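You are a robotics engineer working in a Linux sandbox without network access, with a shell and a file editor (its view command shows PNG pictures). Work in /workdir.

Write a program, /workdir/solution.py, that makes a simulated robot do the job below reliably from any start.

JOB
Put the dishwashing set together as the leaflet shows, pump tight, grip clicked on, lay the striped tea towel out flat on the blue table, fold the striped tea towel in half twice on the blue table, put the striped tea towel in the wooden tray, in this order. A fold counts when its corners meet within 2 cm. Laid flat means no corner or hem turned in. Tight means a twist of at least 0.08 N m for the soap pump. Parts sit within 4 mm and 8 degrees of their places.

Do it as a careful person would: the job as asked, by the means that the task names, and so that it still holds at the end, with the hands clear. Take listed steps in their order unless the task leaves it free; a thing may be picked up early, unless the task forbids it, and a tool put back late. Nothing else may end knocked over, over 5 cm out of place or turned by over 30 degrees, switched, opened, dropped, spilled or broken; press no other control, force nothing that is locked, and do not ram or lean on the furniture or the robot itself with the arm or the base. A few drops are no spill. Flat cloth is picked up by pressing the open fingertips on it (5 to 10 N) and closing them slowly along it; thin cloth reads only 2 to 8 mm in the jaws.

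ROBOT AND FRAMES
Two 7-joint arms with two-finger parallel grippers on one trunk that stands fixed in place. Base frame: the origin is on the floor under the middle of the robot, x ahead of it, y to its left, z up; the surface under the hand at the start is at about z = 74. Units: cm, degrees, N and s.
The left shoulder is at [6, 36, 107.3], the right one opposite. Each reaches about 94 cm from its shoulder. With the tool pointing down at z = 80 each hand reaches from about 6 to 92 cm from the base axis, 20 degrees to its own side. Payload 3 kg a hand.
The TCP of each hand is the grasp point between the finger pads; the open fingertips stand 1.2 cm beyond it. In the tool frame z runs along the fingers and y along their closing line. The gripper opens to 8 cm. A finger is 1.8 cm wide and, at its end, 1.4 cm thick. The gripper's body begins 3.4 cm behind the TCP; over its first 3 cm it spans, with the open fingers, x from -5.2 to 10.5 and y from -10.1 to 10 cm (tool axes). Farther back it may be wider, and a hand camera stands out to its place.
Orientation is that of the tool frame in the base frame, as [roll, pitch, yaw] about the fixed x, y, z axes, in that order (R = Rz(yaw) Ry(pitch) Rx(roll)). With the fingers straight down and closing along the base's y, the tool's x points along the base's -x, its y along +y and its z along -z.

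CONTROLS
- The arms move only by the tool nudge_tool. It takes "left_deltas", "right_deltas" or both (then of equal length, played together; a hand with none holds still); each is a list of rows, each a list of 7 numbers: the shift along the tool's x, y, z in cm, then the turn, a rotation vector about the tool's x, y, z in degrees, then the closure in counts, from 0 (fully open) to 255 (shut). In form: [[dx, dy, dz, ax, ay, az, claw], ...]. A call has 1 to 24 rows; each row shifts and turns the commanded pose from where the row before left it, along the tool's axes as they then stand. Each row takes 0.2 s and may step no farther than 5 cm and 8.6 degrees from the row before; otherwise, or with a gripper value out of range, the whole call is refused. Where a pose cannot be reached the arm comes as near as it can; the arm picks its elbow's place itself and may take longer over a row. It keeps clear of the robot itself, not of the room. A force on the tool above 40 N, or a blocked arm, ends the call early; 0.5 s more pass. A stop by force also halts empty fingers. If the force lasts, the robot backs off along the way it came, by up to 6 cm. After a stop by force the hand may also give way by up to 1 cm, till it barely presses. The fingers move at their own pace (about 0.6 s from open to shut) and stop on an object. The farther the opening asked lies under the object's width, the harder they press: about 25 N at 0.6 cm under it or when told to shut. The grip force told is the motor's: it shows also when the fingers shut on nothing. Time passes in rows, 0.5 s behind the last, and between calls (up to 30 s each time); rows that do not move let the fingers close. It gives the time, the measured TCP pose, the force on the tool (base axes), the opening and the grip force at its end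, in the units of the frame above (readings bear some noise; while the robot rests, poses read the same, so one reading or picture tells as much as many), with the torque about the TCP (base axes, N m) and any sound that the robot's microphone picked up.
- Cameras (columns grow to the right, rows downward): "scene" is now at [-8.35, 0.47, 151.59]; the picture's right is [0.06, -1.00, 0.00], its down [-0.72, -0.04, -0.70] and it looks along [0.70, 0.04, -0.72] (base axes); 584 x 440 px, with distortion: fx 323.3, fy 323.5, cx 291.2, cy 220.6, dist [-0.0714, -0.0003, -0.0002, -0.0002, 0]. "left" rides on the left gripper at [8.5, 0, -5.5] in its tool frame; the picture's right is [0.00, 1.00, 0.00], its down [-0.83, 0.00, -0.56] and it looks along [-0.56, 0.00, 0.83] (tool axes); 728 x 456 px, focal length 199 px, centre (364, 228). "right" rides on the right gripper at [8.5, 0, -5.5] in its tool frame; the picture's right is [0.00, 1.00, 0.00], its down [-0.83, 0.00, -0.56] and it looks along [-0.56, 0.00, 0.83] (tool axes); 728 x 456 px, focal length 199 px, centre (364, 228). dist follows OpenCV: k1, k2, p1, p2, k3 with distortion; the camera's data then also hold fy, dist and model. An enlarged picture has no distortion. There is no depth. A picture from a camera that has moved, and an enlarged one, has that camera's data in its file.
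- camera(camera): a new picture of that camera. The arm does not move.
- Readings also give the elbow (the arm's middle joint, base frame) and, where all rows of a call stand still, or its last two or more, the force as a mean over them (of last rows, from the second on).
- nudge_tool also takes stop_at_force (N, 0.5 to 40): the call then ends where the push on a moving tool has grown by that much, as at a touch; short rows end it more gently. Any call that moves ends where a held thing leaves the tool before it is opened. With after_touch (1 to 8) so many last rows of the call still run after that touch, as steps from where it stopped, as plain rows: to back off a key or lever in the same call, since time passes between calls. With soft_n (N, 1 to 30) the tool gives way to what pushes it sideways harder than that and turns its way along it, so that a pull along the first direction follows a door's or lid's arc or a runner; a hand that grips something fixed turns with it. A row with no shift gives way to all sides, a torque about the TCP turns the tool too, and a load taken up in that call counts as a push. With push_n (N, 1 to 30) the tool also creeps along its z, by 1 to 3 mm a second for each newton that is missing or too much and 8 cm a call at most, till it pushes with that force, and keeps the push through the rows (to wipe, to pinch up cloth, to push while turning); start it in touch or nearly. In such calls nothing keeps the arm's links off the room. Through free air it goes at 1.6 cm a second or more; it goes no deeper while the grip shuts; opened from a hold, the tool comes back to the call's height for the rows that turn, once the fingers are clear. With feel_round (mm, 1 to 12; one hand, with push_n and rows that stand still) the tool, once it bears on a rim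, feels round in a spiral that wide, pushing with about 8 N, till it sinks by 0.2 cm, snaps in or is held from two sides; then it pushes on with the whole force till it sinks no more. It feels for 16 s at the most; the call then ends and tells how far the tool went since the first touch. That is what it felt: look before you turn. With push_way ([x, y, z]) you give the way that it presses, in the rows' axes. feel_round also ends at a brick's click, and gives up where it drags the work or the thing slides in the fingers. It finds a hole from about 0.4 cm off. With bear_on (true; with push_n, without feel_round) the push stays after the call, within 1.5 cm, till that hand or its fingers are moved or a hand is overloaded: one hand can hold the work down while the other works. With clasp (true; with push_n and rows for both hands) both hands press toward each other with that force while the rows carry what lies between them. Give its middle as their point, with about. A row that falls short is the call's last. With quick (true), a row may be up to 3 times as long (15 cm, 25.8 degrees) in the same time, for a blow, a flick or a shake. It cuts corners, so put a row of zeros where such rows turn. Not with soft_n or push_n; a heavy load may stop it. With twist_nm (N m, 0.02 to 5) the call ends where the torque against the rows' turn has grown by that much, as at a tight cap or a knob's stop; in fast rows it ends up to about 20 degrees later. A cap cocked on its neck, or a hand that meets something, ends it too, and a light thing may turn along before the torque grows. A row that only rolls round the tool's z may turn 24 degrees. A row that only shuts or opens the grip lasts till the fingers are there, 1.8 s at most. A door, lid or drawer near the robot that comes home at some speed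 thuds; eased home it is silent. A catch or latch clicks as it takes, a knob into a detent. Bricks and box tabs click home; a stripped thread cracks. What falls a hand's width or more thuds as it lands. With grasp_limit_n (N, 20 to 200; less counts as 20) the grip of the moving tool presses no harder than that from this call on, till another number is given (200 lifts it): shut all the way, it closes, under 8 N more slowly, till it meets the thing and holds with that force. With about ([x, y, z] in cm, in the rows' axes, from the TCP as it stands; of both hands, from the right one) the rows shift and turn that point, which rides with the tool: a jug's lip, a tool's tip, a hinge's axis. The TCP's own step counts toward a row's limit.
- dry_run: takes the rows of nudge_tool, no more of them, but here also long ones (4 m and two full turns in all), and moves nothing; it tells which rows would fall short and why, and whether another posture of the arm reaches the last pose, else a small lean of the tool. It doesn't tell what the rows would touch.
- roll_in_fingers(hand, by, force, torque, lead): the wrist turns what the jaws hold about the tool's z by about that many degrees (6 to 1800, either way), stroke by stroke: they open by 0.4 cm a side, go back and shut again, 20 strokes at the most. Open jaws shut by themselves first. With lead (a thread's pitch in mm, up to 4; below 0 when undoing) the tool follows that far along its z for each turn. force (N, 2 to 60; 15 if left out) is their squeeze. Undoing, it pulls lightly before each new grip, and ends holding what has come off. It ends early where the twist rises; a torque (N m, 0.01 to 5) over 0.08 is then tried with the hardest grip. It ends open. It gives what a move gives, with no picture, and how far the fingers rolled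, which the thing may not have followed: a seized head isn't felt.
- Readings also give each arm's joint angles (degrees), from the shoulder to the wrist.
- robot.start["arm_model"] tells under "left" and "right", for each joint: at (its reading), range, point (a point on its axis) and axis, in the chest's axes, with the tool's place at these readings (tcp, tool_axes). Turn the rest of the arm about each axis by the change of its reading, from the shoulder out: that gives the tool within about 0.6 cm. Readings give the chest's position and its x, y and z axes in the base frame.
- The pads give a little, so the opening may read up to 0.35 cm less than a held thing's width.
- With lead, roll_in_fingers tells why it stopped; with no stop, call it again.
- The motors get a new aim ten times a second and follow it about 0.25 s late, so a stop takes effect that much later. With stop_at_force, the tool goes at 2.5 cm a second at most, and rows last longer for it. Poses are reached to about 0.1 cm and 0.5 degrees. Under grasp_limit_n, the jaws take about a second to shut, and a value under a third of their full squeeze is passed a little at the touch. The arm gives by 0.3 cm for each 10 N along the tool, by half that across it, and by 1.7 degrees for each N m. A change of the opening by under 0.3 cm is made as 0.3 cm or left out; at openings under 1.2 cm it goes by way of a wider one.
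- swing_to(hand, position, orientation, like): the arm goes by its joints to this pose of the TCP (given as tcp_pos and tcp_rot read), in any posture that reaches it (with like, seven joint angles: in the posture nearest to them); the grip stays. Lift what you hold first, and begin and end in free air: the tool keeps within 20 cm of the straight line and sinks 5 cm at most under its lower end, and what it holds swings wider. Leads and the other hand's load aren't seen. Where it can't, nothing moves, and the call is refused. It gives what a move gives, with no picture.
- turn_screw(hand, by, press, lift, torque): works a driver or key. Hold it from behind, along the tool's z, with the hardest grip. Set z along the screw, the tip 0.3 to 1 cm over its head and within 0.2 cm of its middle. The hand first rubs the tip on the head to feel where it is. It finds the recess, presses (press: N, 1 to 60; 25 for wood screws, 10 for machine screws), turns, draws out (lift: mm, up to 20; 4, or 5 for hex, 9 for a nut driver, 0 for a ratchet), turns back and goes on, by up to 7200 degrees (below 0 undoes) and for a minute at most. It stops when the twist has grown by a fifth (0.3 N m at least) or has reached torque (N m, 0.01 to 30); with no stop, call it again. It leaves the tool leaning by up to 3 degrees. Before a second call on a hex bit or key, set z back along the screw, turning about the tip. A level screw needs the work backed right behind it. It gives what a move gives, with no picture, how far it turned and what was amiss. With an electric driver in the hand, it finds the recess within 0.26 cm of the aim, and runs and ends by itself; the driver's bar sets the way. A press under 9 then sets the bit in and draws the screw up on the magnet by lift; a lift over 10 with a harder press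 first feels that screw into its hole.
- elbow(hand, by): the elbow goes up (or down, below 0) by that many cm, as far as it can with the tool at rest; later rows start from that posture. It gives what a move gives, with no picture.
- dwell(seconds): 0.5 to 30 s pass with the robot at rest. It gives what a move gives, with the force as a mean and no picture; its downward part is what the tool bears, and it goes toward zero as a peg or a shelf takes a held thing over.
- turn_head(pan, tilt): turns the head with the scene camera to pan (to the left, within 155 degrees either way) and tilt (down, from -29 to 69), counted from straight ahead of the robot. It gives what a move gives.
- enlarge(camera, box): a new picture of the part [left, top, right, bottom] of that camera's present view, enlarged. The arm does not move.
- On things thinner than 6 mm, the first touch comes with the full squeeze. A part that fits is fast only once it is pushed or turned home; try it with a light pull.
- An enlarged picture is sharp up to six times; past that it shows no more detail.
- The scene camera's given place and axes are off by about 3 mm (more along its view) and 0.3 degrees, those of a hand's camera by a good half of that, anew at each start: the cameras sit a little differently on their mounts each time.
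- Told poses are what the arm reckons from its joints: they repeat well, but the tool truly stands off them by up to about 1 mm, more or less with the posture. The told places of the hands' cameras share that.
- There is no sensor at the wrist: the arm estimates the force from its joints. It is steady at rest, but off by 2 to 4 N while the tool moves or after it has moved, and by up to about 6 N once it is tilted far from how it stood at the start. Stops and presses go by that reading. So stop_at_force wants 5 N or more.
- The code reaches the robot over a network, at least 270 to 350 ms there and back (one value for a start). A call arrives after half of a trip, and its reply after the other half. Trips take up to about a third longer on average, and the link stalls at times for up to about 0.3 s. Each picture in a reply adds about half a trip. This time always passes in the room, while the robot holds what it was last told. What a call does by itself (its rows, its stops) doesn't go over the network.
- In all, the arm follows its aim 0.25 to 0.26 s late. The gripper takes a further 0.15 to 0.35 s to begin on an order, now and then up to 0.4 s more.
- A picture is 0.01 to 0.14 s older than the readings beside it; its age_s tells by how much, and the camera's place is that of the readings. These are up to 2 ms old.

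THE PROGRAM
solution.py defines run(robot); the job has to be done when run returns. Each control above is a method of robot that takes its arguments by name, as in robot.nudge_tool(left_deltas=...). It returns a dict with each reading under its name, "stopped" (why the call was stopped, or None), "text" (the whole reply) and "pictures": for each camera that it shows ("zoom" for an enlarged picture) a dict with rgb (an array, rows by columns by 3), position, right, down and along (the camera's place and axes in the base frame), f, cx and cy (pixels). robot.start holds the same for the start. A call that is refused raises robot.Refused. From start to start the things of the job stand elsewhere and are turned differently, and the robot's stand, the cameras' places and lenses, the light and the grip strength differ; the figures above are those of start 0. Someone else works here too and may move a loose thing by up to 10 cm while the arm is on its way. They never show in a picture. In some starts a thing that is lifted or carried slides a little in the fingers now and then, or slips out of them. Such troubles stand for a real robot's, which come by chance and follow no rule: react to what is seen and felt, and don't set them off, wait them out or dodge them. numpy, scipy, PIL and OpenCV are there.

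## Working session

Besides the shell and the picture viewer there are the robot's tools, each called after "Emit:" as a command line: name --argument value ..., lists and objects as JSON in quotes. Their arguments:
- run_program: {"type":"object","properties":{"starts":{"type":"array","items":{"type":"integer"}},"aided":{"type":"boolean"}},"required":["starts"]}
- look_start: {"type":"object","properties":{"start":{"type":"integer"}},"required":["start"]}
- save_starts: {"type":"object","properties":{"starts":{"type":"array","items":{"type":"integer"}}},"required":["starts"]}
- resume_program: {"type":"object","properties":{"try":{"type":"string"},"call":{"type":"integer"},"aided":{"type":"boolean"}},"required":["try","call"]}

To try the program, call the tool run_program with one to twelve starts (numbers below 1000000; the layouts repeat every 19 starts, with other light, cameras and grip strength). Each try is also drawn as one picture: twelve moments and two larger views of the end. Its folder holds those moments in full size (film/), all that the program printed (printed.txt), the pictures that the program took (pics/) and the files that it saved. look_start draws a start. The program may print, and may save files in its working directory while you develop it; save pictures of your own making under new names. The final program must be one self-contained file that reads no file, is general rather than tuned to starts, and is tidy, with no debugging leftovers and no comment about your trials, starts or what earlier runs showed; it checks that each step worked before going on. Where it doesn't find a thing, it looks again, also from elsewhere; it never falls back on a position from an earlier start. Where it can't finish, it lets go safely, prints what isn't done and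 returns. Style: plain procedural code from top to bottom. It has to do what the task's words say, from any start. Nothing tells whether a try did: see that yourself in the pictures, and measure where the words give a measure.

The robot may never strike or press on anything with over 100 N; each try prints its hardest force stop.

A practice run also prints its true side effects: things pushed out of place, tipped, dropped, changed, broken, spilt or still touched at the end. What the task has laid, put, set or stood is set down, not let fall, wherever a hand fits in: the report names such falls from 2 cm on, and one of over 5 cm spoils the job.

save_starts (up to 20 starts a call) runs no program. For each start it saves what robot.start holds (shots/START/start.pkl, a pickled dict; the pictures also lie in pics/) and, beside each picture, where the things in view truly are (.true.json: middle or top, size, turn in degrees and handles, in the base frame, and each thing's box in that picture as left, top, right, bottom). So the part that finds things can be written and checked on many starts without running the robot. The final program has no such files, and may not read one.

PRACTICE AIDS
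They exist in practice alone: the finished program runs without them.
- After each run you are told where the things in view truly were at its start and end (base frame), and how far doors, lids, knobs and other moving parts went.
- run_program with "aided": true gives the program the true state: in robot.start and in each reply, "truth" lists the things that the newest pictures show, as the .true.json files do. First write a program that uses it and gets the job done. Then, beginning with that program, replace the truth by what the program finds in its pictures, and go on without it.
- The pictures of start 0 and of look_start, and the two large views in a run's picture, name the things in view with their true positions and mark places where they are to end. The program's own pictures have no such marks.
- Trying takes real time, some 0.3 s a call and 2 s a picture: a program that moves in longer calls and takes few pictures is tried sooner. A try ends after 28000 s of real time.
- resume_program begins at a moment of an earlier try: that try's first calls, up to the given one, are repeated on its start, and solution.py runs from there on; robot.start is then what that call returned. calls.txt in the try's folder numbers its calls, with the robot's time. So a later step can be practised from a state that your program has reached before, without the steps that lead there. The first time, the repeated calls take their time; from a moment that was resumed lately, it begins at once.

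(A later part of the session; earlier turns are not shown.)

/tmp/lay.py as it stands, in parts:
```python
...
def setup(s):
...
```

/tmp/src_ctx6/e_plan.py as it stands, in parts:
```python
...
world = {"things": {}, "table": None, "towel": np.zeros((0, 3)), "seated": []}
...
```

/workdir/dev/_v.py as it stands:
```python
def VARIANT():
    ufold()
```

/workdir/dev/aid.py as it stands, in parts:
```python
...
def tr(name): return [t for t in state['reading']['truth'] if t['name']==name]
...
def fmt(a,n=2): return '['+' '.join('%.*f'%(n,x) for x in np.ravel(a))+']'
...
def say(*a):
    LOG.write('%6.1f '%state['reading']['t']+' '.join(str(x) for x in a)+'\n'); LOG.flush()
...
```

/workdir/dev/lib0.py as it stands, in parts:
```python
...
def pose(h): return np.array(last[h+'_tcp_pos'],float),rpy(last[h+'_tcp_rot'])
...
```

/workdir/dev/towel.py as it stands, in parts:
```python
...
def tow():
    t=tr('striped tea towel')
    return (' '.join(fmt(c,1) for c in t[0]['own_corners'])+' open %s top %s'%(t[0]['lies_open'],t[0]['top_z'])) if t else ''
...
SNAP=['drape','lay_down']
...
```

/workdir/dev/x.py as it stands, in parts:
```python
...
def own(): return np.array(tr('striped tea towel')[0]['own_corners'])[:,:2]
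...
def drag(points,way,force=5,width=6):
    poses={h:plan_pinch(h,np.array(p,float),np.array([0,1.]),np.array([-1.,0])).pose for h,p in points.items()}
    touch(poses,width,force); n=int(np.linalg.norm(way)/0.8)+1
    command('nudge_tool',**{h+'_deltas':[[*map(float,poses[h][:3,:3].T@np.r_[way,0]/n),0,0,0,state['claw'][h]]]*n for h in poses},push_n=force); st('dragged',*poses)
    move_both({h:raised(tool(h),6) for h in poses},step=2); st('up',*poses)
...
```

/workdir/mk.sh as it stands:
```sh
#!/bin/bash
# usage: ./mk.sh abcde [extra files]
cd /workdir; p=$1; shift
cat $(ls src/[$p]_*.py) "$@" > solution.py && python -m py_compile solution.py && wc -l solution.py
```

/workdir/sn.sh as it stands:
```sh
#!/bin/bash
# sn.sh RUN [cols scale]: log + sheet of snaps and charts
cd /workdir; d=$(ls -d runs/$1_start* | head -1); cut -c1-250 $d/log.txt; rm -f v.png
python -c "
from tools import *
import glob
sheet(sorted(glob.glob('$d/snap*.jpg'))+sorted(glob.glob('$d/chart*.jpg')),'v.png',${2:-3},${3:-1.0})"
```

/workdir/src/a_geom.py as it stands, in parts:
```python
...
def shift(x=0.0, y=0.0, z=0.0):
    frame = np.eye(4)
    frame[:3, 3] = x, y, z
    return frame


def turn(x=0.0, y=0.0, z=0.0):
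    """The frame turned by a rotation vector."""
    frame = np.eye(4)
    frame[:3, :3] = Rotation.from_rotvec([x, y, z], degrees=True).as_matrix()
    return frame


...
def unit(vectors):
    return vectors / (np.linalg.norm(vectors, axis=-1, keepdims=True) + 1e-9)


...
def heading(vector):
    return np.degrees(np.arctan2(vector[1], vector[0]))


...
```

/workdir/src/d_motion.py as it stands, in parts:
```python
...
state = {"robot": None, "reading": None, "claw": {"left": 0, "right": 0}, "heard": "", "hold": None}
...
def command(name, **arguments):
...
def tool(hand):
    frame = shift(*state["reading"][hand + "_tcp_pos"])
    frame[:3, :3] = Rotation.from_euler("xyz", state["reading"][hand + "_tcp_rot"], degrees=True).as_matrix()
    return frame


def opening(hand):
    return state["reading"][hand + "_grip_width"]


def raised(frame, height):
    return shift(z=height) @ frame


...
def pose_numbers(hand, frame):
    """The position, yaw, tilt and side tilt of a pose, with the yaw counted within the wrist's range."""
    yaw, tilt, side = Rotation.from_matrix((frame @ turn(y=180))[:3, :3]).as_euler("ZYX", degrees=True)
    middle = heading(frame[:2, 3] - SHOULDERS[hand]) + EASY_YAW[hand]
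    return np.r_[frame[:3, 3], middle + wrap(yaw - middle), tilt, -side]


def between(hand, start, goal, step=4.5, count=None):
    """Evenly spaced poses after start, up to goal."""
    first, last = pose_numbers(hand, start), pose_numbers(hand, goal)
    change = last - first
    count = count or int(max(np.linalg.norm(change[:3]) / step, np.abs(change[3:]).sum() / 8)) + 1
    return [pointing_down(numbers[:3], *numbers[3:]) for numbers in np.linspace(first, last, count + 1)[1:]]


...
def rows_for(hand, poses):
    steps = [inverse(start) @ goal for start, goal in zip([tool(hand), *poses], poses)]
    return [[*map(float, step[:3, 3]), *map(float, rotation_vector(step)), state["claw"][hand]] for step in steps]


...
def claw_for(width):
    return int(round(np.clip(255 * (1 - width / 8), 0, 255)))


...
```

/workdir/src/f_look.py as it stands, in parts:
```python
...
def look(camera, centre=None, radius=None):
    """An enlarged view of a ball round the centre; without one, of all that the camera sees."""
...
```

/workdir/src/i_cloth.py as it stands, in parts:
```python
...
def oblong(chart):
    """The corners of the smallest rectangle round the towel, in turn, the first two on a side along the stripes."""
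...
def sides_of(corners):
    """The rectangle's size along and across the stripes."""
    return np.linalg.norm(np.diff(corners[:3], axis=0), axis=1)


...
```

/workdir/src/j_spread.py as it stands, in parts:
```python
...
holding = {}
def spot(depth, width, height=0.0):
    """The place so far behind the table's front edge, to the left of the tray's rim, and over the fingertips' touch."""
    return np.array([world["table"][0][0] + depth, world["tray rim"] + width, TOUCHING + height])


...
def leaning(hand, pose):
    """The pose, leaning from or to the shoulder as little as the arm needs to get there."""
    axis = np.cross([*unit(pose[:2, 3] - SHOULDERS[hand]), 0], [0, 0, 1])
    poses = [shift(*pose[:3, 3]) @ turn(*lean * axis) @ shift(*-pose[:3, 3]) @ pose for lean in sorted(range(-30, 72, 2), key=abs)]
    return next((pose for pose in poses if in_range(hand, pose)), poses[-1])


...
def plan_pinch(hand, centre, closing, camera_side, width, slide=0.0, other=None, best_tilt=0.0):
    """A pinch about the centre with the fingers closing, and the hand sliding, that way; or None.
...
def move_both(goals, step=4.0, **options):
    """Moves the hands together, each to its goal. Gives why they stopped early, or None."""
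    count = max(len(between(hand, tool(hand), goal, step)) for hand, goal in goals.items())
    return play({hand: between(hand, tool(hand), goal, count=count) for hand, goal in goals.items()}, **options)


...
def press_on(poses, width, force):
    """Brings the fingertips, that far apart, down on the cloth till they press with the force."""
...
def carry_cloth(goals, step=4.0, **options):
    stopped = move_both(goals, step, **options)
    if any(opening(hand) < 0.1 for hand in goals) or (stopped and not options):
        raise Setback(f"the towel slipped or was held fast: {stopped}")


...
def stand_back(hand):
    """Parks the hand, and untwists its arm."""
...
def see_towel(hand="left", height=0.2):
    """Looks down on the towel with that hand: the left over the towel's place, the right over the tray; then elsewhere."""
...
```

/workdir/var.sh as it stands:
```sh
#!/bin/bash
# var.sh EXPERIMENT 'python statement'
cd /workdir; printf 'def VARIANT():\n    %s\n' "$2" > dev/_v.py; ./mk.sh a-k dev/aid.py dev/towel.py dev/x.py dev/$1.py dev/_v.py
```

```bash
cd /workdir; for r in 029 030 031 032 033 035; do echo == $r; cut -c1-230 runs/${r}_start18/log.txt | grep -v '^ *[0-9.]* *at ' | head -32; done; cat dev/e18.py | head -60
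```

```text
== 029
 862.3 table ((39.9, 99.9), (-65.0, 55.0)) leaflet None [41.2 -1.7 74.1] [72.7 -2.1 75.0] [72.5 -1.3 75.1] [41.5 -1.3 74.2] open 0.52 top 75.3
 878.9 pressed l z75.51 F10.4 r z75.43 F9.4
 878.9 torques [0.38, 0.14, 0.04] [0.25, 0.33, 0.05]
 887.0 TRIAL (6, 9, 10, 0.05, 2.0) dt 8.1 open 0.25 0.36 inner near,far 0.5 0.9 outer near,far 2.0 2.3
 890.3   HANG [17.6 17.0 13.9 14.1] dx [-3.7 4.5 2.2 -1.4] dy [-2.8 -3.9 2.4 2.2]
 908.8 released ('left', 'right') {'wipe': array([4.5, 0. ])} [41.9 -17.0 74.4] [43.0 -12.1 74.1] [51.3 -1.4 74.1] [50.6 -1.6 74.1] open 0.33 top 76.5
 917.6 chart #0 area 0.35 [41.9 -17.0 74.4] [43.0 -12.1 74.1] [51.3 -1.4 74.1] [50.6 -1.6 74.1] open 0.33 top 76.5
== 030
 862.3 table ((39.9, 99.9), (-65.0, 55.0)) leaflet None [41.2 -1.7 74.1] [72.7 -2.1 75.0] [72.5 -1.3 75.1] [41.5 -1.3 74.2] open 0.52 top 75.3
 879.1 pressed l z75.51 F12.2 r z75.43 F7.4
 879.1 torques [0.36, 0.21, 0.02] [0.12, 0.38, 0.06]
 893.0 TRIAL (8, 9, 8, 0.0, 2.0) dt 13.9 open 0.31 0.5 inner near,far 0.4 2.5 outer near,far 3.6 4.4
 896.3   HANG [22.7 19.2 11.8 12.3] dx [-10.4 7.9 1.1 -1.4] dy [-11.0 -7.2 3.6 2.4]
 915.9 released ('left', 'right') {'wipe': array([5.5, 0. ])} [41.7 -17.9 74.6] [54.2 -12.0 74.1] [53.2 -0.6 74.1] [52.5 -2.0 74.2] open 0.36 top 76.7
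 924.1 chart #0 area 0.38 [41.7 -17.9 74.6] [54.2 -12.0 74.1] [53.2 -0.6 74.1] [52.5 -2.0 74.2] open 0.36 top 76.7
== 031
 862.3 table ((39.9, 99.9), (-65.0, 55.0)) leaflet None [41.2 -1.7 74.1] [72.7 -2.1 75.0] [72.5 -1.3 75.1] [41.5 -1.3 74.2] open 0.52 top 75.3
 879.4 pressed l z75.55 F5.0 r z75.45 F5.1
 881.0   close dt 1.6 l w4.56 z75.57 F[0.9 -1.7 5.2] r w4.42 z75.44 F[0.2 -1.8 3.7] inner 1.0 1.2 outer 1.1 1.1 dy [0.0 0.0 -0.1 0.0]
 883.3   close dt 2.3 l w2.13 z75.58 F[0.4 -1.6 5.9] r w2.30 z75.43 F[0.8 -1.1 4.3] inner 2.2 2.4 outer 2.2 2.4 dy [0.0 0.4 0.2 0.0]
 885.0   close dt 1.7 l w0.39 z75.66 F[0.8 -2.0 4.1] r w0.64 z75.43 F[1.4 -0.6 4.7] inner 2.7 2.3 outer 3.6 2.3 dy [0.6 0.1 -0.1 0.6]
 886.2   close dt 1.2 l w0.39 z75.64 F[0.9 -1.2 5.3] r w0.64 z75.43 F[1.1 -0.7 4.8] inner 2.7 2.3 outer 3.6 2.3 dy [0.6 0.1 -0.1 0.6]
 890.3   HANG [14.3 13.8 13.4 12.0] dx [-1.1 0.7 2.9 -1.8] dy [2.2 1.7 2.5 3.5] 0.39 0.64
== 032
 862.3 table ((39.9, 99.9), (-65.0, 55.0)) leaflet None [41.2 -1.7 74.1] [72.7 -2.1 75.0] [72.5 -1.3 75.1] [41.5 -1.3 74.2] open 0.52 top 75.3
 880.1 pressed l z75.57 F5.0 r z75.44 F4.3
 883.3   close dt 3.2 l w2.10 z75.59 F[1.4 -0.6 3.4] r w2.24 z75.43 F[0.4 1.4 3.9] inner 1.1 1.5 outer 2.3 2.2 dy [-0.5 -0.5 0.1 -0.2]
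 886.2   close dt 2.9 l w0.25 z75.80 F[3.4 -0.8 2.4] r w0.36 z75.50 F[0.7 2.0 -1.9] inner 0.4 1.3 outer 1.6 2.2 dy [-0.6 -0.7 0.0 -0.3]
 889.5   HANG [17.9 17.0 13.9 14.0] dx [-4.3 3.7 1.6 -2.3] dy [-4.1 -4.4 1.8 1.6] 0.25 0.36
 908.1 released ('left', 'right') {'wipe': array([5., 0.])} [41.9 -18.5 74.5] [42.7 -19.0 74.1] [50.8 -2.1 74.1] [50.6 -1.8 74.2] open 0.32 top 76.5
 916.4 chart #0 area 0.33 [41.9 -18.5 74.5] [42.7 -19.0 74.1] [50.8 -2.1 74.1] [50.6 -1.8 74.2] open 0.32 top 76.5
== 033
 862.3 table ((39.9, 99.9), (-65.0, 55.0)) leaflet None [41.2 -1.7 74.1] [72.7 -2.1 75.0] [72.5 -1.3 75.1] [41.5 -1.3 74.2] open 0.52 top 75.3
 873.1 pressed r z75.45 F5.3
 883.2 pressed l z75.60 F5.4
 885.9   close dt 2.7 l w2.52 z75.48 F[2.2 0.0 4.7] r w5.96 z75.45 F[-1.3 1.0 3.0] inner 0.5 0.4 outer 0.6 0.5 dy [0.0 -0.1 -0.1 -0.1]
 888.7   close dt 5.5 l w0.28 z75.48 F[3.7 1.7 6.2] r w5.96 z75.45 F[-1.4 1.3 3.2] inner 1.2 1.2 outer 1.5 1.1 dy [-0.1 -0.1 -0.2 -0.1]
 892.6   close dt 3.9 r w0.34 z75.42 F[-1.0 1.1 8.0] inner 0.8 0.8 outer 1.1 0.7 dy [-1.4 -1.7 -1.8 -1.5]
 892.6   close dt 9.4 l w0.28 z75.48 F[3.7 1.6 5.7] r w0.34 z75.42 F[-1.0 1.1 8.0] inner 0.8 0.8 outer 1.1 0.7 dy [-1.4 -1.7 -1.8 -1.5]
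 895.3   HANG [19.2 18.3 12.1 10.8] dx [-4.8 5.9 5.5 -2.0] dy [-5.4 -4.7 4.4 3.1] 0.28 0.34
 915.2 released ('left', 'right') {'wipe': array([4.5, 0. ])} [42.8 -18.9 74.8] [54.9 -10.4 74.1] [58.6 -0.6 74.1] [51.2 -3.3 74.1] open 0.32 top 77.8
 921.3 chart #0 area 0.34 [42.8 -18.9 74.8] [54.9 -10.4 74.1] [58.6 -0.6 74.1] [51.2 -3.3 74.1] open 0.32 top 77.8
== 035
 862.3 table ((39.9, 99.9), (-65.0, 55.0)) leaflet None [41.2 -1.7 74.1] [72.7 -2.1 75.0] [72.5 -1.3 75.1] [41.5 -1.3 74.2] open 0.52 top 75.3
 868.8 chart #0 area 0.54 [41.2 -1.7 74.1] [72.7 -2.1 75.0] [72.5 -1.3 75.1] [41.5 -1.3 74.2] open 0.52 top 75.3
 868.8 [41.1 -0.8 41.1 -24.4 73.7 -24.4 73.7 -0.8]
 875.3 left [71.0 -3.0 75.3 -135.0 -0.0 -0.0] True
 875.3 right [71.8 -22.6 75.3 135.0 -15.0 -0.0] True
 892.8 pressed l z75.24 F3.2 r z75.41 F6.0
 905.6   close dt 12.8 l w4.00 z75.24 F[1.3 -1.3 6.2] r w4.03 z75.41 F[2.0 0.7 4.1] inner 0.0 0.5 outer 0.0 0.3 dy [0.0 -0.4 -0.5 0.0]
 918.5   close dt 12.9 l w0.36 z75.26 F[2.5 -5.2 4.8] r w0.28 z75.42 F[2.9 1.6 4.5] inner 1.0 1.2 outer 0.9 1.4 dy [0.6 -0.7 -2.0 0.5]
 921.9  up 0.36 0.28 [42.9 -1.0 74.1] [68.4 -2.8 83.4] [68.0 -3.2 86.2] [43.1 -0.6 74.2] open 0.39 top 86.2 [67.9 -3.1 84.8]
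 925.1  down [42.9 -1.0 74.1] [71.5 -2.6 74.1] [71.1 -3.1 76.7] [43.1 -0.6 74.2] open 0.46 top 77.2
 935.4 released ('left', 'right') {} [42.9 -1.0 74.1] [72.3 -3.3 74.1] [73.3 -2.7 76.5] [43.1 -0.6 74.2] open 0.49 top 76.5
 946.3 chart #1 area 0.51 [42.9 -1.0 74.1] [72.3 -3.3 74.1] [73.3 -2.7 76.5] [43.1 -0.6 74.2] open 0.49 top 76.5
def lengths(hands):
    c=np.array(tr('striped tea towel')[0]['own_corners']); tip=apply(tool('left'),[0,0,1.2])
    return fmt(np.linalg.norm(c-tip,axis=1),1)+' dx '+fmt(c[:,0]-tip[0],1)+' dy '+fmt(c[:,1]-tip[1],1)
def variant(w,force,n,wiggle,inset=2.0,land=False):
    c=own(); near,far=(c[0]+c[3])/2,(c[1]+c[2])/2; left=(near+far)/2; across=unit(far-near); line=np.array([across[1],-across[0]])
    P={'left':plan_pinch('left',left+inset*line,across,-line,w),'right':plan_pinch('right',left+20.8*line,across,line,w)}
    holding.update(P); press_on({h:p.pose for h,p in P.items()},w,force); c1=own(); say('torques',state['reading']['left_ft_torque'],state['reading']['right_ft_torque'])
    t=state['reading']['t']; s=press_along({h:(wiggle,0,0) for h in P},list(np.linspace(w,0,n+1)[1:])+[0]*2,force)
    if s: press_along({h:(0,0,0) for h in P},[0]*2,force)
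    d=(own()-c1)[:,0]
    say('TRIAL',(w,force,n,wiggle,inset),'dt %.1f'%(state['reading']['t']-t),'open',opening('left'),opening('right'),'inner near,far %.1f %.1f outer near,far %.1f %.1f'%(d[0],-d[1],d[3],-d[2]))
    v=look('left'); cv2.imwrite('snap900.jpg',cv2.resize(v['rgb'][:,:,::-1],(480,300),interpolation=cv2.INTER_AREA))
    move_both({h:raised(tool(h),17) for h in P},step=2); say('  HANG',lengths(P))
    v=look('left'); cv2.imwrite('snap901.jpg',cv2.resize(v['rgb'][:,:,::-1],(480,300),interpolation=cv2.INTER_AREA))
    if land:
        mid=np.mean([p.pose[0,3] for p in P.values()]); f=world['table'][0][0]
        for x,h in ((f-3.5,17),(f-3.5,9),(f+8,3),(f+21,2.5),(f+24.2,1)):
            carry_cloth({k:shift(x-mid,0,h)@p.pose for k,p in P.items()},step=2.0); say('  at',x,h,tow())
        release(*P,wipe=np.array([w/2+1.5,0])); see_towel()
def run(robot):
    setup(robot,[0.06,-0.03,-0.42]); world['things']['leaflet']=shift(80,23,74)
    VARIANT()
def geometry(w,inset,tilt=0):
    c=own(); near,far=(c[0]+c[3])/2,(c[1]+c[2])/2; left=(near+far)/2; across=unit(far-near); line=np.array([across[1],-across[0]])
    return {'left':plan_pinch('left',left+inset*line,across,-line,w,best_tilt=tilt),'right':plan_pinch('right',left+20.8*line,across,line,w)}
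def closing(hands,stages,force,wig,c1):
    for widths in stages:
        t=state['reading']['t']
        rows={h+'_deltas':[[wig*(-1)**k,0,0,0,0,0,claw_for(x)] for k,x in enumerate(widths)] for h in hands}
        state['claw'].update(dict.fromkeys(hands,claw_for(widths[-1])))
        command('nudge_tool',**rows,push_n=force,grasp_limit_n=200); d=own()-c1; r=state['reading']
        say('  close dt %.1f'%(r['t']-t),*['%s w%.2f z%.2f F%s'%(h[0],opening(h),tool(h)[2,3],fmt(r[h+'_contact_force'],1)) for h in hands],'inner %.1f %.1f outer %.1f %.1f'%(d[0,0],-d[1,0],d[3,0],-d[2,0]),'dy',fmt(d[:,1],1))
def pic(n,h='left'):
    v=look(h); cv2.imwrite('snap9%02d.jpg'%n,cv2.resize(v['rgb'][:,:,::-1],(480,300),interpolation=cv2.INTER_AREA))
def hang(P,land):
    move_both({h:raised(P[h].pose,18) for h in P},step=2); say('  HANG',lengths(P),opening('left'),opening('right')); pic(9)
    if land:
        mid=np.mean([p.pose[0,3] for p in P.values()]); f=world['table'][0][0]
        for x,h in ((f-3.5,17),(f-3.5,9),(f+8,3),(f+21,2.5),(f+24.2,1)):
            carry_cloth({k:shift(x-mid,0,h)@p.pose for k,p in P.items()},step=2.0); say('  at',x,h,tow())
        release(*P,wipe=np.array([P['left'].width/2+1.5,0])); see_towel()
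def v2(w,force,wig,inset=2.0,land=False,per=4,tilt=0):
    P=geometry(w,inset,tilt); holding.update(P); press_on({h:p.pose for h,p in P.items()},w,force); c1=own()
    closing(P,np.linspace(w,0,3*per+1)[1:].reshape(3,per).tolist()+[[0,0]],force,wig,c1); pic(0); hang(P,land)
def report(hands,c1,t):
    d=own()-c1; r=state['reading']
    say('  close dt %.1f'%(r['t']-t),*['%s w%.2f z%.2f F%s'%(h[0],opening(h),tool(h)[2,3],fmt(r[h+'_contact_force'],1)) for h in hands],'inner %.1f %.1f outer %.1f %.1f'%(d[0,0],-d[1,0],d[3,0],-d[2,0]),'dy',fmt(d[:,1],1))
def v3(w,force,last,lift,inset=2.0,land=False,n=8,m=4):
    P=geometry(w,inset); holding.update(P); press_on({h:p.pose for h,p in P.items()},w,force); c1=own()
    closing(P,[np.linspace(w,last,n+1)[1:]],force,0.1,c1); pic(0); t=state['reading']['t']
    rows=[[0,0,-lift,0,0,0,claw_for(last)]]+[[0.1*(-1)**k,0,0,0,0,0,claw_for(x)] for k,x in enumerate(list(np.linspace(last,0,m+1)[1:])+[0,0])]
    state['claw'].update(dict.fromkeys(P,255)); command('nudge_tool',left_deltas=rows,right_deltas=rows,grasp_limit_n=200); report(P,c1,t); pic(1); hang(P,land)
def side_shot(n,c,r=9):
    v=look('scene',np.array(c),r); cv2.imwrite('snap9%02d.jpg'%n,cv2.resize(v['rgb'][:,:,::-1],(480,362),interpolation=cv2.INTER_AREA))
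def v4(w,tilt,force,gap=0.6,land=True):
    P=geometry(6,2.0); c=own(); hem=np.array([c[:,0].mean(),c[:,1].max()])
    pose=pointing_down([hem[0],hem[1]+gap-w/2,TOUCHING],0); tip=apply(pose,[0,0,1.2])
    pose=shift(*tip)@turn(x=-tilt)@shift(*-tip)@pose; pose=raised(pose,(w/2+1.4)*np.sin(np.radians(tilt))-0.1)
    P['left']=Pinch(pose,w,-w/2,True); holding.update(P)
    state['claw']['right']=claw_for(6); press_on({'right':P['right'].pose},6,5)
```

```bash
cd /workdir; ./sn.sh 035 3 1.0 >/dev/null; cp v.png v35.png; ./sn.sh 036 4 0.9 | cut -c1-200; cp v.png v36.png
```

```text
 862.3 table ((39.9, 99.9), (-65.0, 55.0)) leaflet None [41.2 -1.7 74.1] [72.7 -2.1 75.0] [72.5 -1.3 75.1] [41.5 -1.3 74.2] open 0.52 top 75.3
 862.3 left [42.6 -2.7 75.3 -45.0 -12.0 0.0] True
 862.3 right [42.7 -22.7 75.3 45.0 -12.0 -0.0] True
 878.7 pressed l z75.36 F6.9 r z75.36 F5.2
 881.5    ! nudge_tool stopped in row 4 (right hand): the force on the tool passed its limit at 40 N (the readings are from after the stop); the commande []
 881.5 shut stopped in row 4 (right hand): the force on the tool passed its limit at 40 N (the readings are from after the stop); the commanded pose is now the measured one 2.7999999999999545 4.23 4.2
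 890.0   at  10 [42.6 -4.7 85.1] [42.2 -4.4 85.7] [67.3 -1.9 74.9] [67.0 -1.1 75.0] [42.9 -5.0 86.4] open 0.39 top 86.4
 893.6   at  31 [36.5 -4.8 106.2] [36.1 -4.5 106.9] [41.9 -6.8 76.2] [44.0 -4.1 79.1] [36.8 -5.1 107.5] open 0.12 top 107.6
 896.8   at  23 [36.3 -4.7 98.2] [35.9 -4.5 98.9] [43.0 -7.7 74.1] [44.9 -4.5 74.7] [36.6 -5.1 99.5] open 0.12 top 99.5
 899.8   at  15 [49.8 -4.8 90.2] [49.4 -4.6 90.9] [43.7 -6.4 74.1] [44.5 -3.9 74.1] [50.1 -5.2 91.5] open 0.22 top 91.5
 902.5   at  10 [66.9 -4.7 85.2] [66.5 -4.5 85.8] [44.7 -8.0 74.1] [50.4 -4.9 74.1] [67.2 -5.2 86.4] open 0.35 top 86.4
 905.5   at  10 [59.0 -4.8 85.2] [58.6 -4.6 85.8] [44.7 -8.0 74.1] [50.4 -4.9 74.1] [59.3 -5.2 86.5] open 0.3 top 86.5
 907.2   at  8 [50.9 -4.7 83.2] [50.5 -4.4 83.8] [44.7 -8.0 74.1] [50.4 -4.9 74.1] [51.2 -5.0 84.4] open 0.25 top 84.4
 907.2 offset [3.50 -3.60]
 912.4   at  3 [46.2 -8.4 78.2] [45.8 -8.2 78.9] [44.6 -8.0 74.1] [50.4 -5.0 74.1] [46.5 -8.8 79.5] open 0.24 top 79.5
 913.7   at  0.8 [46.2 -8.3 75.9] [45.8 -8.1 76.5] [44.6 -8.1 74.1] [50.3 -5.0 74.1] [46.5 -8.7 77.2] open 0.24 top 77.3
 916.9 open [44.0 -7.0 74.1] [44.5 -8.1 74.1] [50.4 -5.0 74.1] [43.5 -7.7 75.1] open 0.27 top 77.3
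 919.7 MAXD 7.48 [44.0 -7.0 74.1] [44.5 -8.1 74.1] [50.4 -5.0 74.1] [43.5 -7.7 75.1] open 0.27 top 77.3
 934.0 chart #0 area 0.28 [44.0 -7.0 74.1] [44.5 -8.1 74.1] [50.4 -5.0 74.1] [43.5 -7.7 75.1] open 0.27 top 77.3
```

View /workdir/v35.png

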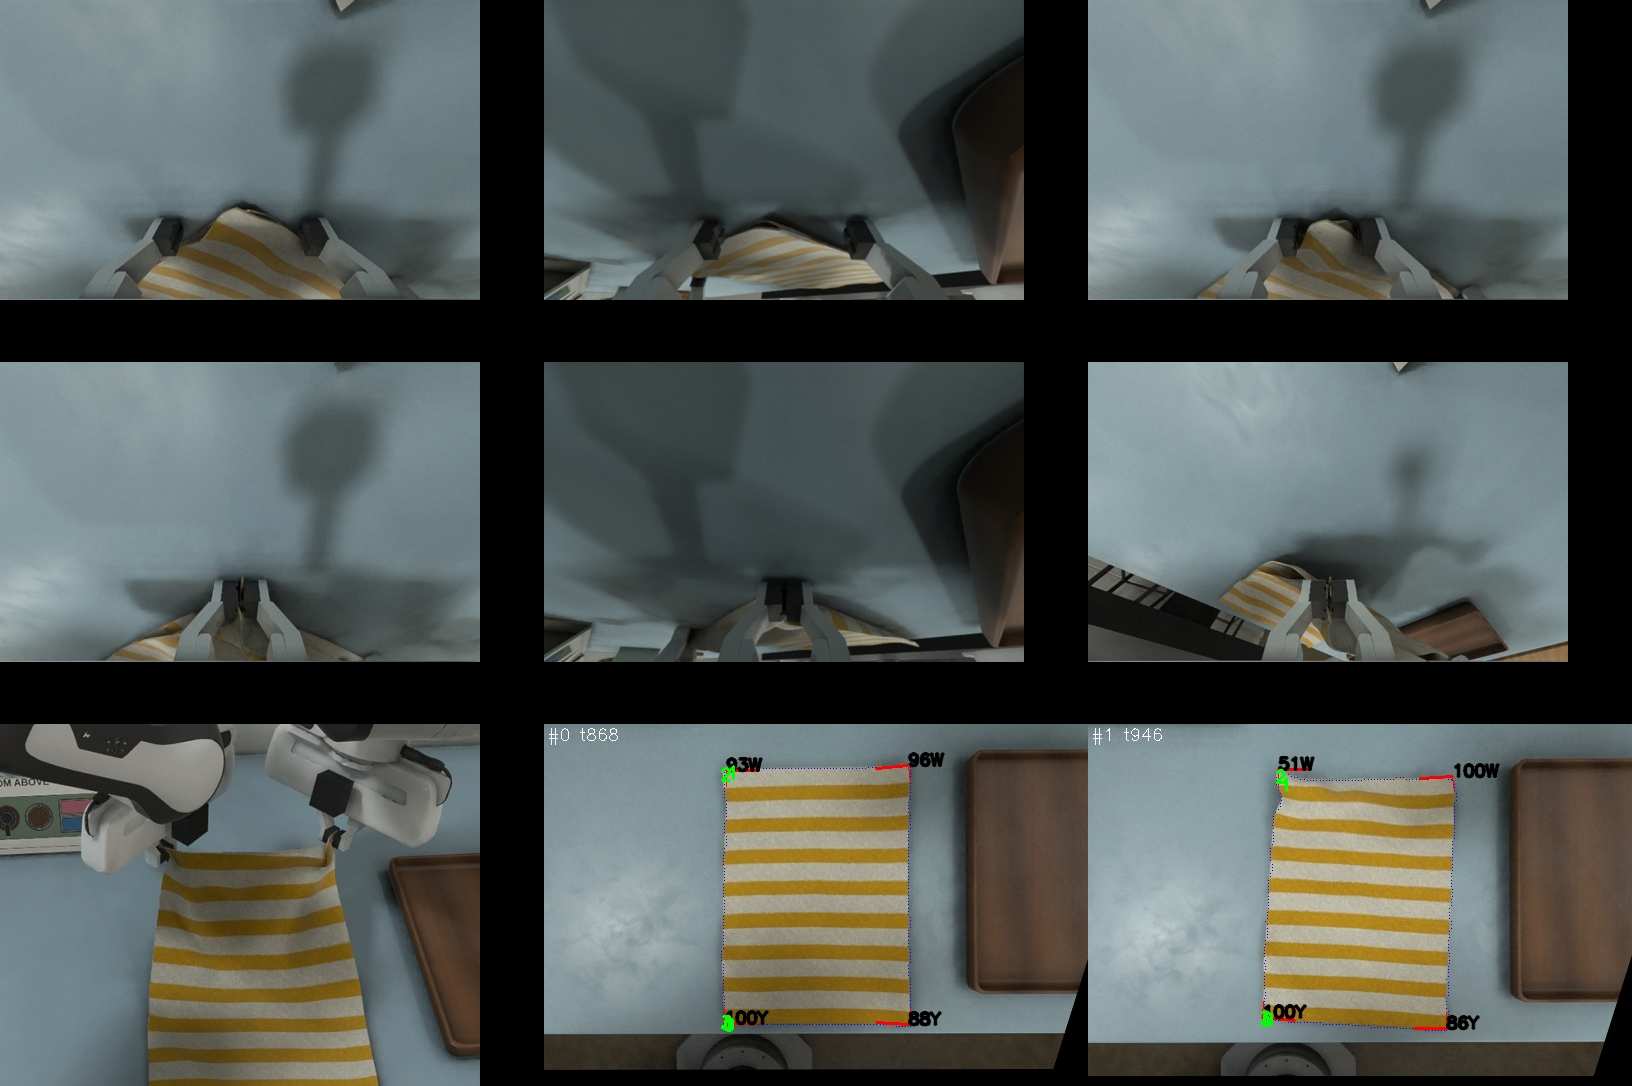

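View /workdir/v36.png

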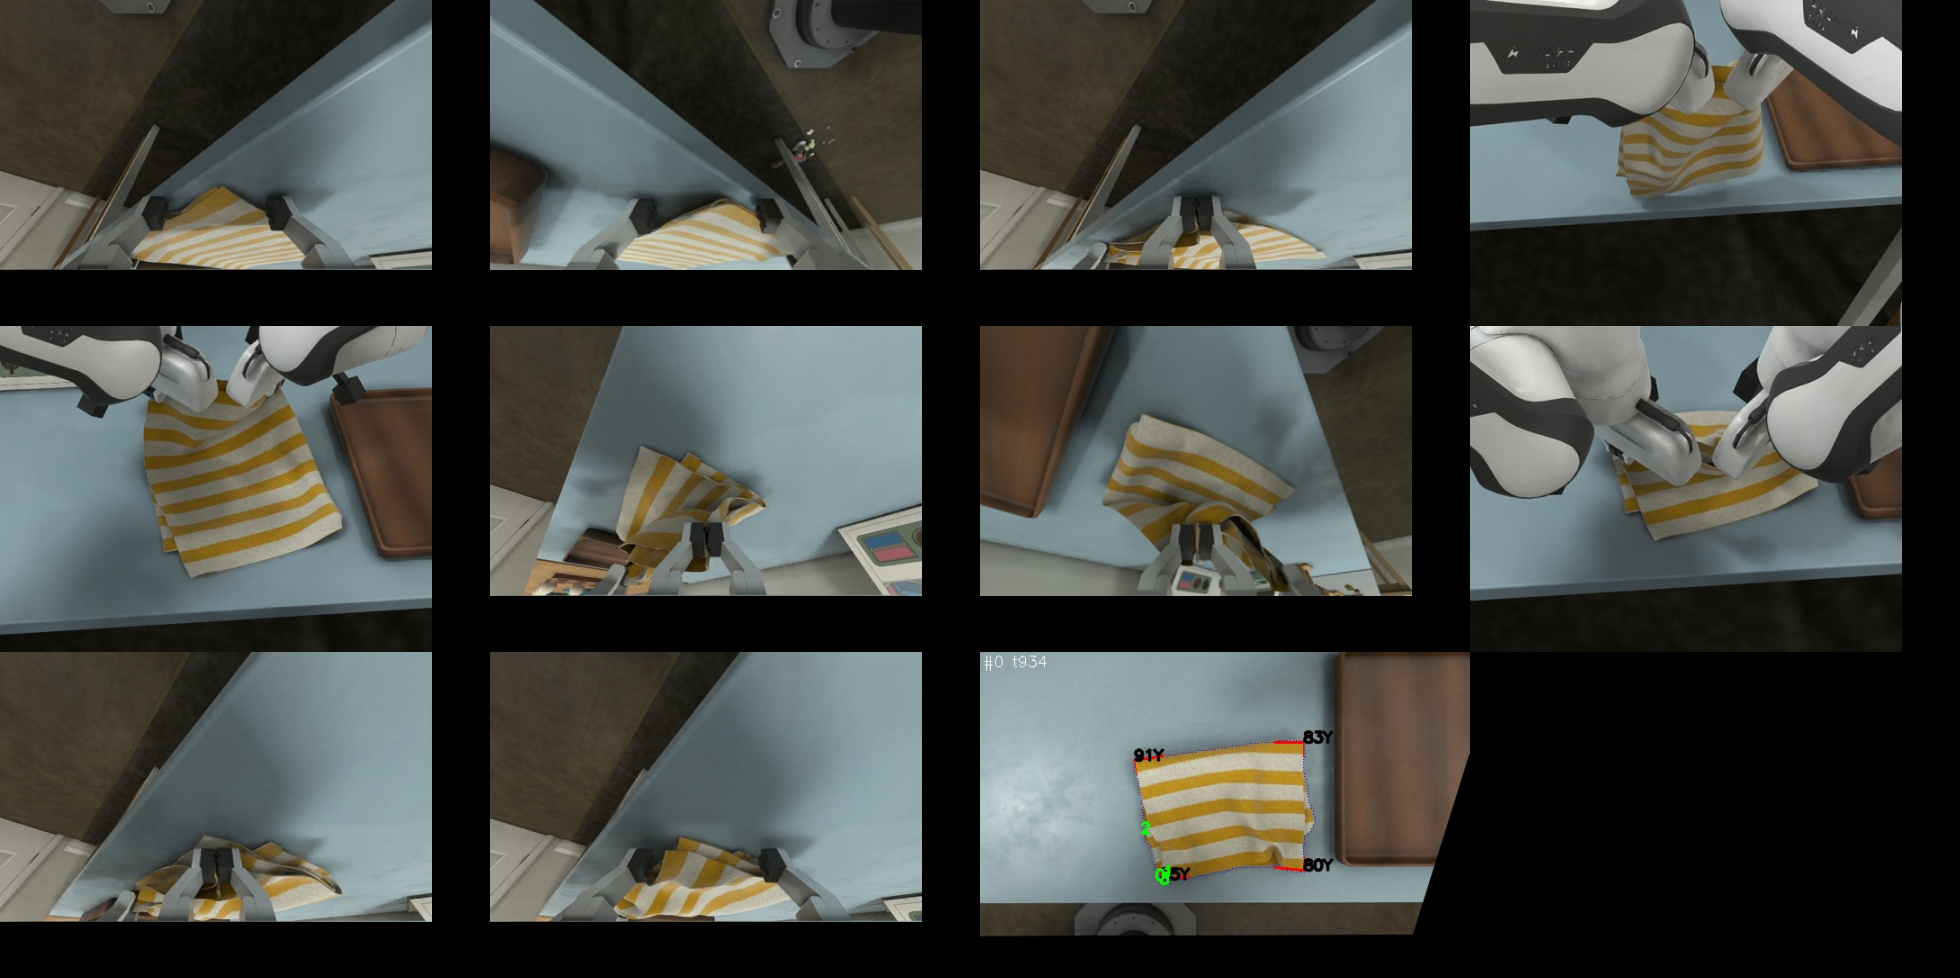

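```bash
cd /workdir; cat src/a_geom.py | head -75; cat > /tmp/trail.py <<'E'
import numpy as np
def sim(path,L,h0=-55.4):
    P=np.array(path,float); q=P[0]-L*np.array([np.cos(np.radians(h0)),np.sin(np.radians(h0))]); out=[]; worst=0
    for a,b in zip(P,P[1:]):
        for s in np.linspace(0,1,100)[1:]:
            p=a+s*(b-a); d=(p-q)/np.linalg.norm(p-q); q=p-L*d
            worst=max(worst,np.degrees(np.arccos(np.clip(d@(b-a)/np.linalg.norm(b-a),-1,1))))
        out.append(round(np.degrees(np.arctan2(d[1],d[0]))))
    return out,round(worst)
for path in ([(17.6,12.4),(32,2),(34,-8),(27,-14),(11.4,-16.1)],[(17.6,12.4),(30,3),(31,-5),(25,-12),(11.4,-16.1)],[(17.6,12.4),(36,3),(37,-4),(30,-11),(11.4,-16.1)],
             [(28,12.4),(34,3),(33,-5),(26,-12),(11.4,-16.1)],[(28,12.4),(34,2),(33,-7),(26,-14),(11.4,-16.1)]):
    print(path,[sim(path,L) for L in (11,14,17)])
E
python /tmp/trail.py
```

```text
import re
from collections import namedtuple

import cv2
import numpy as np
from scipy import ndimage
from scipy.spatial import cKDTree
from scipy.spatial.transform import Rotation

TABLE = 74.0
RANDOM = np.random.default_rng(0)


# ---------------------------------------------------------------- frames (4 x 4, cm and degrees)

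def shift(x=0.0, y=0.0, z=0.0):
    frame = np.eye(4)
    frame[:3, 3] = x, y, z
    return frame


def turn(x=0.0, y=0.0, z=0.0):
    """The frame turned by a rotation vector."""
    frame = np.eye(4)
    frame[:3, :3] = Rotation.from_rotvec([x, y, z], degrees=True).as_matrix()
    return frame


def inverse(frame):
    return np.linalg.inv(frame)


def apply(frame, points):
    return np.asarray(points, float) @ frame[:3, :3].T + frame[:3, 3]


def unit(vectors):
    return vectors / (np.linalg.norm(vectors, axis=-1, keepdims=True) + 1e-9)


def wrap(angle, period=360.0):
    return (angle + period / 2) % period - period / 2


def heading(vector):
    return np.degrees(np.arctan2(vector[1], vector[0]))


def rotation_vector(frame):
    return Rotation.from_matrix(frame[:3, :3]).as_rotvec(degrees=True)


def pointing_down(position, yaw=0.0, tilt=0.0, side=0.0):
    """A tool pose. At yaw 0 the camera is on the robot's side; a tilt above 0 raises the camera."""
    return shift(*position) @ turn(z=yaw) @ turn(y=180) @ turn(y=tilt) @ turn(x=side)


# ---------------------------------------------------------------- shapes

RING_ANGLES = np.radians(np.concatenate([90 * k + np.linspace(0, 90, 9) for k in range(4)]))
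RING_CORNERS = np.repeat([[1, 1], [-1, 1], [-1, -1], [1, -1]], 9, axis=0)


def ring(z, half_x, half_y, radius):
    """The points round a level rectangle with rounded corners."""
    flat = RING_CORNERS * [half_x - radius, half_y - radius] + radius * np.c_[np.cos(RING_ANGLES), np.sin(RING_ANGLES)]
    return np.c_[flat, np.full(len(flat), z)]


def solid(sections, place=np.eye(4)):
    """A body through cross-sections of rising z, each (z, radius) or (z, half x, half y, corner radius)."""
    sections = np.array([(z, *size) if len(size) == 3 else (z, *size * 3) for z, *size in sections], float)
    capped = [(sections[0, 0], 0, 0, 0), *sections, (sections[-1, 0], 0, 0, 0)]
    rings = np.array([ring(*section) for section in capped])
    angles = RING_ANGLES + wrap(np.roll(RING_ANGLES, -1) - RING_ANGLES, 2 * np.pi) / 2
[(17.6, 12.4), (32, 2), (34, -8), (27, -14), (11.4, -16.1)] [([-40, -63, -102, -153], 76), ([-41, -60, -93, -142], 79), ([-43, -59, -87, -132], 85)]
[(17.6, 12.4), (30, 3), (31, -5), (25, -12), (11.4, -16.1)] [([-42, -62, -98, -143], 68), ([-43, -60, -90, -133], 72), ([-45, -58, -85, -124], 78)]
[(17.6, 12.4), (36, 3), (37, -4), (30, -11), (11.4, -16.1)] [([-32, -54, -97, -151], 80), ([-34, -52, -88, -142], 83), ([-36, -50, -81, -132], 84)]
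[(28, 12.4), (34, 3), (33, -5), (26, -12), (11.4, -16.1)] [([-57, -77, -110, -149], 58), ([-57, -74, -102, -141], 61), ([-56, -71, -97, -133], 67)]
[(28, 12.4), (34, 2), (33, -7), (26, -14), (11.4, -16.1)] [([-58, -79, -111, -154], 61), ([-58, -76, -104, -145], 68), ([-58, -73, -98, -137], 73)]
```

```bash
cd /workdir
cat > dev/e21.py <<'E'
def pic(n,h='left'):
    v=look(h); cv2.imwrite('snap9%02d.jpg'%n,cv2.resize(v['rgb'][:,:,::-1],(480,300),interpolation=cv2.INTER_AREA)); return v
def side_shot(n,c,r=9):
    v=look('scene',np.array(c),r); cv2.imwrite('snap9%02d.jpg'%n,cv2.resize(v['rgb'][:,:,::-1],(400,300),interpolation=cv2.INTER_AREA))
def spread_of():
    c=np.array(tr('striped tea towel')[0]['own_corners']); return 'MAXD %.2f'%max(np.linalg.norm(a-b) for a in c for b in c)
def turned(pose,angle): return shift(*pose[:3,3])@turn(z=angle)@shift(*-pose[:3,3])@pose
def glide(goals,widths,**o):
    rows={h+'_deltas':[[*row[:6],claw_for(w)] for row,w in zip(rows_for(h,between(h,tool(h),g,count=len(widths))),widths)] for h,g in goals.items()}
    state['claw'].update(dict.fromkeys(goals,claw_for(widths[-1])))
    return command('nudge_tool',**rows,grasp_limit_n=200,**o)['stopped']
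def level(pose,h): return raised(pose,tool(h)[2,3]-pose[2,3])
def carry(Q,dx,h,dy=0,step=2.5):
    carry_cloth({k:leaning(k,shift(dx,dy,h)@p) for k,p in Q.items()},step=step); say('  at',h,fmt(tool('left')[:3,3],1),fmt(state['reading']['left_contact_force'],1),tow())
def ufold(s=2.2,slide=2.2,force=5,top=36,cheat=True):
    c=own(); f=world['table'][0][0]
    tips={'left':np.array([min(c[0,0],c[3,0]),max(c[0,1],c[3,1])]),'right':np.array([41.3,-24.1])}; S={'left':-1,'right':1}
    P={}; Q={}
    for h in tips:
        d=unit(np.array([1.,S[h]])); e=turn(z=S[h]*50)[:2,0]
        P[h]=plan_pinch(h,tips[h]+s*d,np.array([-e[1],e[0]]),-e,8,best_tilt=-9); say(h,fmt(pose_numbers(h,P[h].pose),1))
        Q[h]=turned(shift(*slide*d)@P[h].pose,S[h]*18)
    holding.update(P); press_on({h:p.pose for h,p in P.items()},8,force); pic(0); t=state['reading']['t']
    st_=glide({h:level(Q[h],h) for h in P},np.linspace(8,0,11)[1:],push_n=force)
    glide({h:tool(h) for h in P},[0],push_n=force)
    say('shut',st_,state['reading']['t']-t,opening('left'),opening('right'),state['reading']['left_contact_force'],tow())
    pic(1); d0=Q['left'][0,3]-f
    carry(Q,0,10); carry(Q,-4.5-d0,top); side_shot(2,[f-3,-12,90],22); carry(Q,-4-d0,20); carry(Q,10-d0,12); carry(Q,25-d0,8); side_shot(3,[f+15,-12,78],20)
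    carry(Q,20-d0,10); carry(Q,13-d0,9)
    for k,h in enumerate(P): cv2.imwrite('lower_%s.png'%h,pic(4+k,h)['rgb'][:,:,::-1])
    c=own(); low=(c[1]+c[2])/2; d=low-tips['left']; say('offset',fmt(d))
    carry(Q,d[0],3,d[1],step=1.5); carry(Q,d[0],0.7,d[1],step=1.5); pic(6)
    glide({h:shift(*d,0.7)@P[h].pose for h in P},np.linspace(0,8,11)[1:]); glide({h:tool(h) for h in P},[8]); say('open',tow()); pic(7)
    holding.clear(); move_both({h:raised(tool(h),10) for h in P},step=2); say(spread_of(),tow())
    return see_towel()[0]
def to_tray(chart,s=2.6,force=5):
    o=oblong(chart); say('oblong',fmt(o,1),fmt(sides_of(o),1)); k=np.argmax(o[:,0]-o[:,1]); C=o[k]
    d=unit(unit(o[k-1]-C)+unit(o[(k+1)%4]-C)); stand_back('left')
    p=plan_pinch('right',C+s*d,np.array([-d[1],d[0]]),-d,8); say(fmt(pose_numbers('right',p.pose),1))
    holding['right']=p; press_on({'right':p.pose},8,force); pic(10,'right')
    Q=shift(*2*d)@p.pose; glide({'right':level(Q,'right')},np.linspace(8,0,11)[1:],push_n=force); glide({'right':tool('right')},[0],push_n=force); say('shut',opening('right'),tow()); pic(11,'right')
    base=shift(*-Q[:2,3])@Q; h0=heading(C-o[k-2])
    for n,(depth,width,height,hd) in enumerate(((22,9,2,-45),(32,2,4,-41),(34,-8,4.5,-60),(27,-14,4.5,-93),(19,-15,3.5,-125),(11.4,-16.1,2.0,-145))):
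        carry_cloth({'right':leaning('right',shift(*spot(depth,width)[:2],height)@turn(z=hd-h0)@base)},step=1.5)
        say('  at',depth,width,'heading %.0f'%heading(tool('right')[:2,3]-own().mean(0)),spread_of(),tow())
        if n in(1,2,3,5): side_shot(12+n,spot(22,-3),26)
    glide({'right':raised(tool('right'),-0.8)},[0,0]); glide({'right':tool('right')},[4.5]); holding.clear()
    move_both({'right':raised(tool('right'),10)},step=2); say(spread_of(),tow()); see_towel('right',1.2); say(tr('striped tea towel'),tr('wooden tray'))
def run(robot):
    setup(robot,[0.06,-0.03,-0.42]); world['things']['leaflet']=shift(80,23,74); SNAP.clear(); world['towel']=np.zeros((0,3))
    VARIANT()
E
./var.sh e21 'to_tray(ufold())'
```

```text
2242 solution.py
```

Emit:
resume_program --try "028_start18" --call 413 --aided true

```text
start 18: the program crashed; ended at 938 s after 36 calls; force stops 2, the hardest at 40 N; side effects: st grid on the floor; st pad1 on the floor; st pad2 on the floor; st bottle on the floor; st pump on the floor; st soap on the floor; picture: runs/038_start18/film.png
truly, at the start (base frame, cm): stoneware organizer middle [71.6, 26.5, 75.5], turned -102.0 degrees; drain insert middle [58.0, 20.5, 76.3], turned -15.0 degrees; scouring pad middle [64.9, 45.8, 76.5], turned -130.0 degrees; scouring pad middle [47.2, 13.4, 76.5], turned -122.0 degrees; amber soap bottle middle [70.8, -2.8, 79.1], turned 87.0 degrees; brush cup middle [47.3, -3.6, 75.4], turned 3.0 degrees; dish soap cake middle [54.3, 8.9, 74.6], turned -20.0 degrees; pot brush head middle [47.1, 21.9, 76.3], turned -96.0 degrees; soap pump middle [51.2, 6.6, 76.2], turned 33.0 degrees; pot brush grip middle [61.5, -1.3, 75.8], turned 40.0 degrees; striped tea towel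 middle [68.0, -15.7, 76.7], its own corners [[69.4, -14.0, 74.3], [78.9, -8.5, 76.7], [66.7, -10.9, 79.8], [62.1, -27.8, 74.1]], 16% lying open; blue table top [69.9, -5.0, 74.0], turned -90.0 degrees; tray top [60.0, -42.0, 74.5], turned -90.0 degrees; pump stand middle [57.5, 34.0, 78.2], turned -90.0 degrees; wooden tray middle [60.0, -42.0, 75.1], turned -90.0 degrees
truly, at the end (base frame, cm): stoneware organizer middle [68.9, 40.0, 75.5], turned -82.0 degrees; drain insert middle [37.2, 67.5, 2.8], turned 31.0 degrees; scouring pad middle [42.8, 79.5, 1.7], turned 155.0 degrees; scouring pad middle [41.8, 75.5, 2.9], turned 154.0 degrees; amber soap bottle middle [55.7, 70.5, 2.9], turned 90.0 degrees; brush cup middle [-231.0, -580.0, -5998.7], turned -24.0 degrees; dish soap cake middle [30.0, 69.8, 2.1], turned -24.0 degrees; pot brush head middle [38.6, 71.0, 2.8], turned 133.0 degrees; soap pump middle [37.5, 75.3, 2.8], turned -93.0 degrees; pot brush grip middle [36.0, 79.4, 2.3], turned -146.0 degrees; striped tea towel middle [51.5, -16.8, 74.7], its own corners [[44.1, -9.3, 74.4], [42.6, -7.7, 74.1], [43.5, -6.3, 74.1], [43.9, -9.2, 74.5]], 25% lying open; blue table top [69.9, -5.0, 74.0], turned -90.0 degrees; tray top [60.4, -43.2, 74.5], turned -88.0 degrees
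Traceback (most recent call last):
  File "solution.py", line 2240, in run
    VARIANT()
    ~~~~~~~^^
  File "solution.py", line 2242, in VARIANT
    to_tray(ufold())
    ~~~~~~~^^^^^^^^^
  File "solution.py", line 2228, in to_tray
    p=plan_pinch('right',C+s*d,np.array([-d[1],d[0]]),-d,8); say(fmt(pose_numbers('right',p.pose),1))
                                                                                          ^^^^^^
AttributeError: 'NoneType' object has no attribute 'pose'
```

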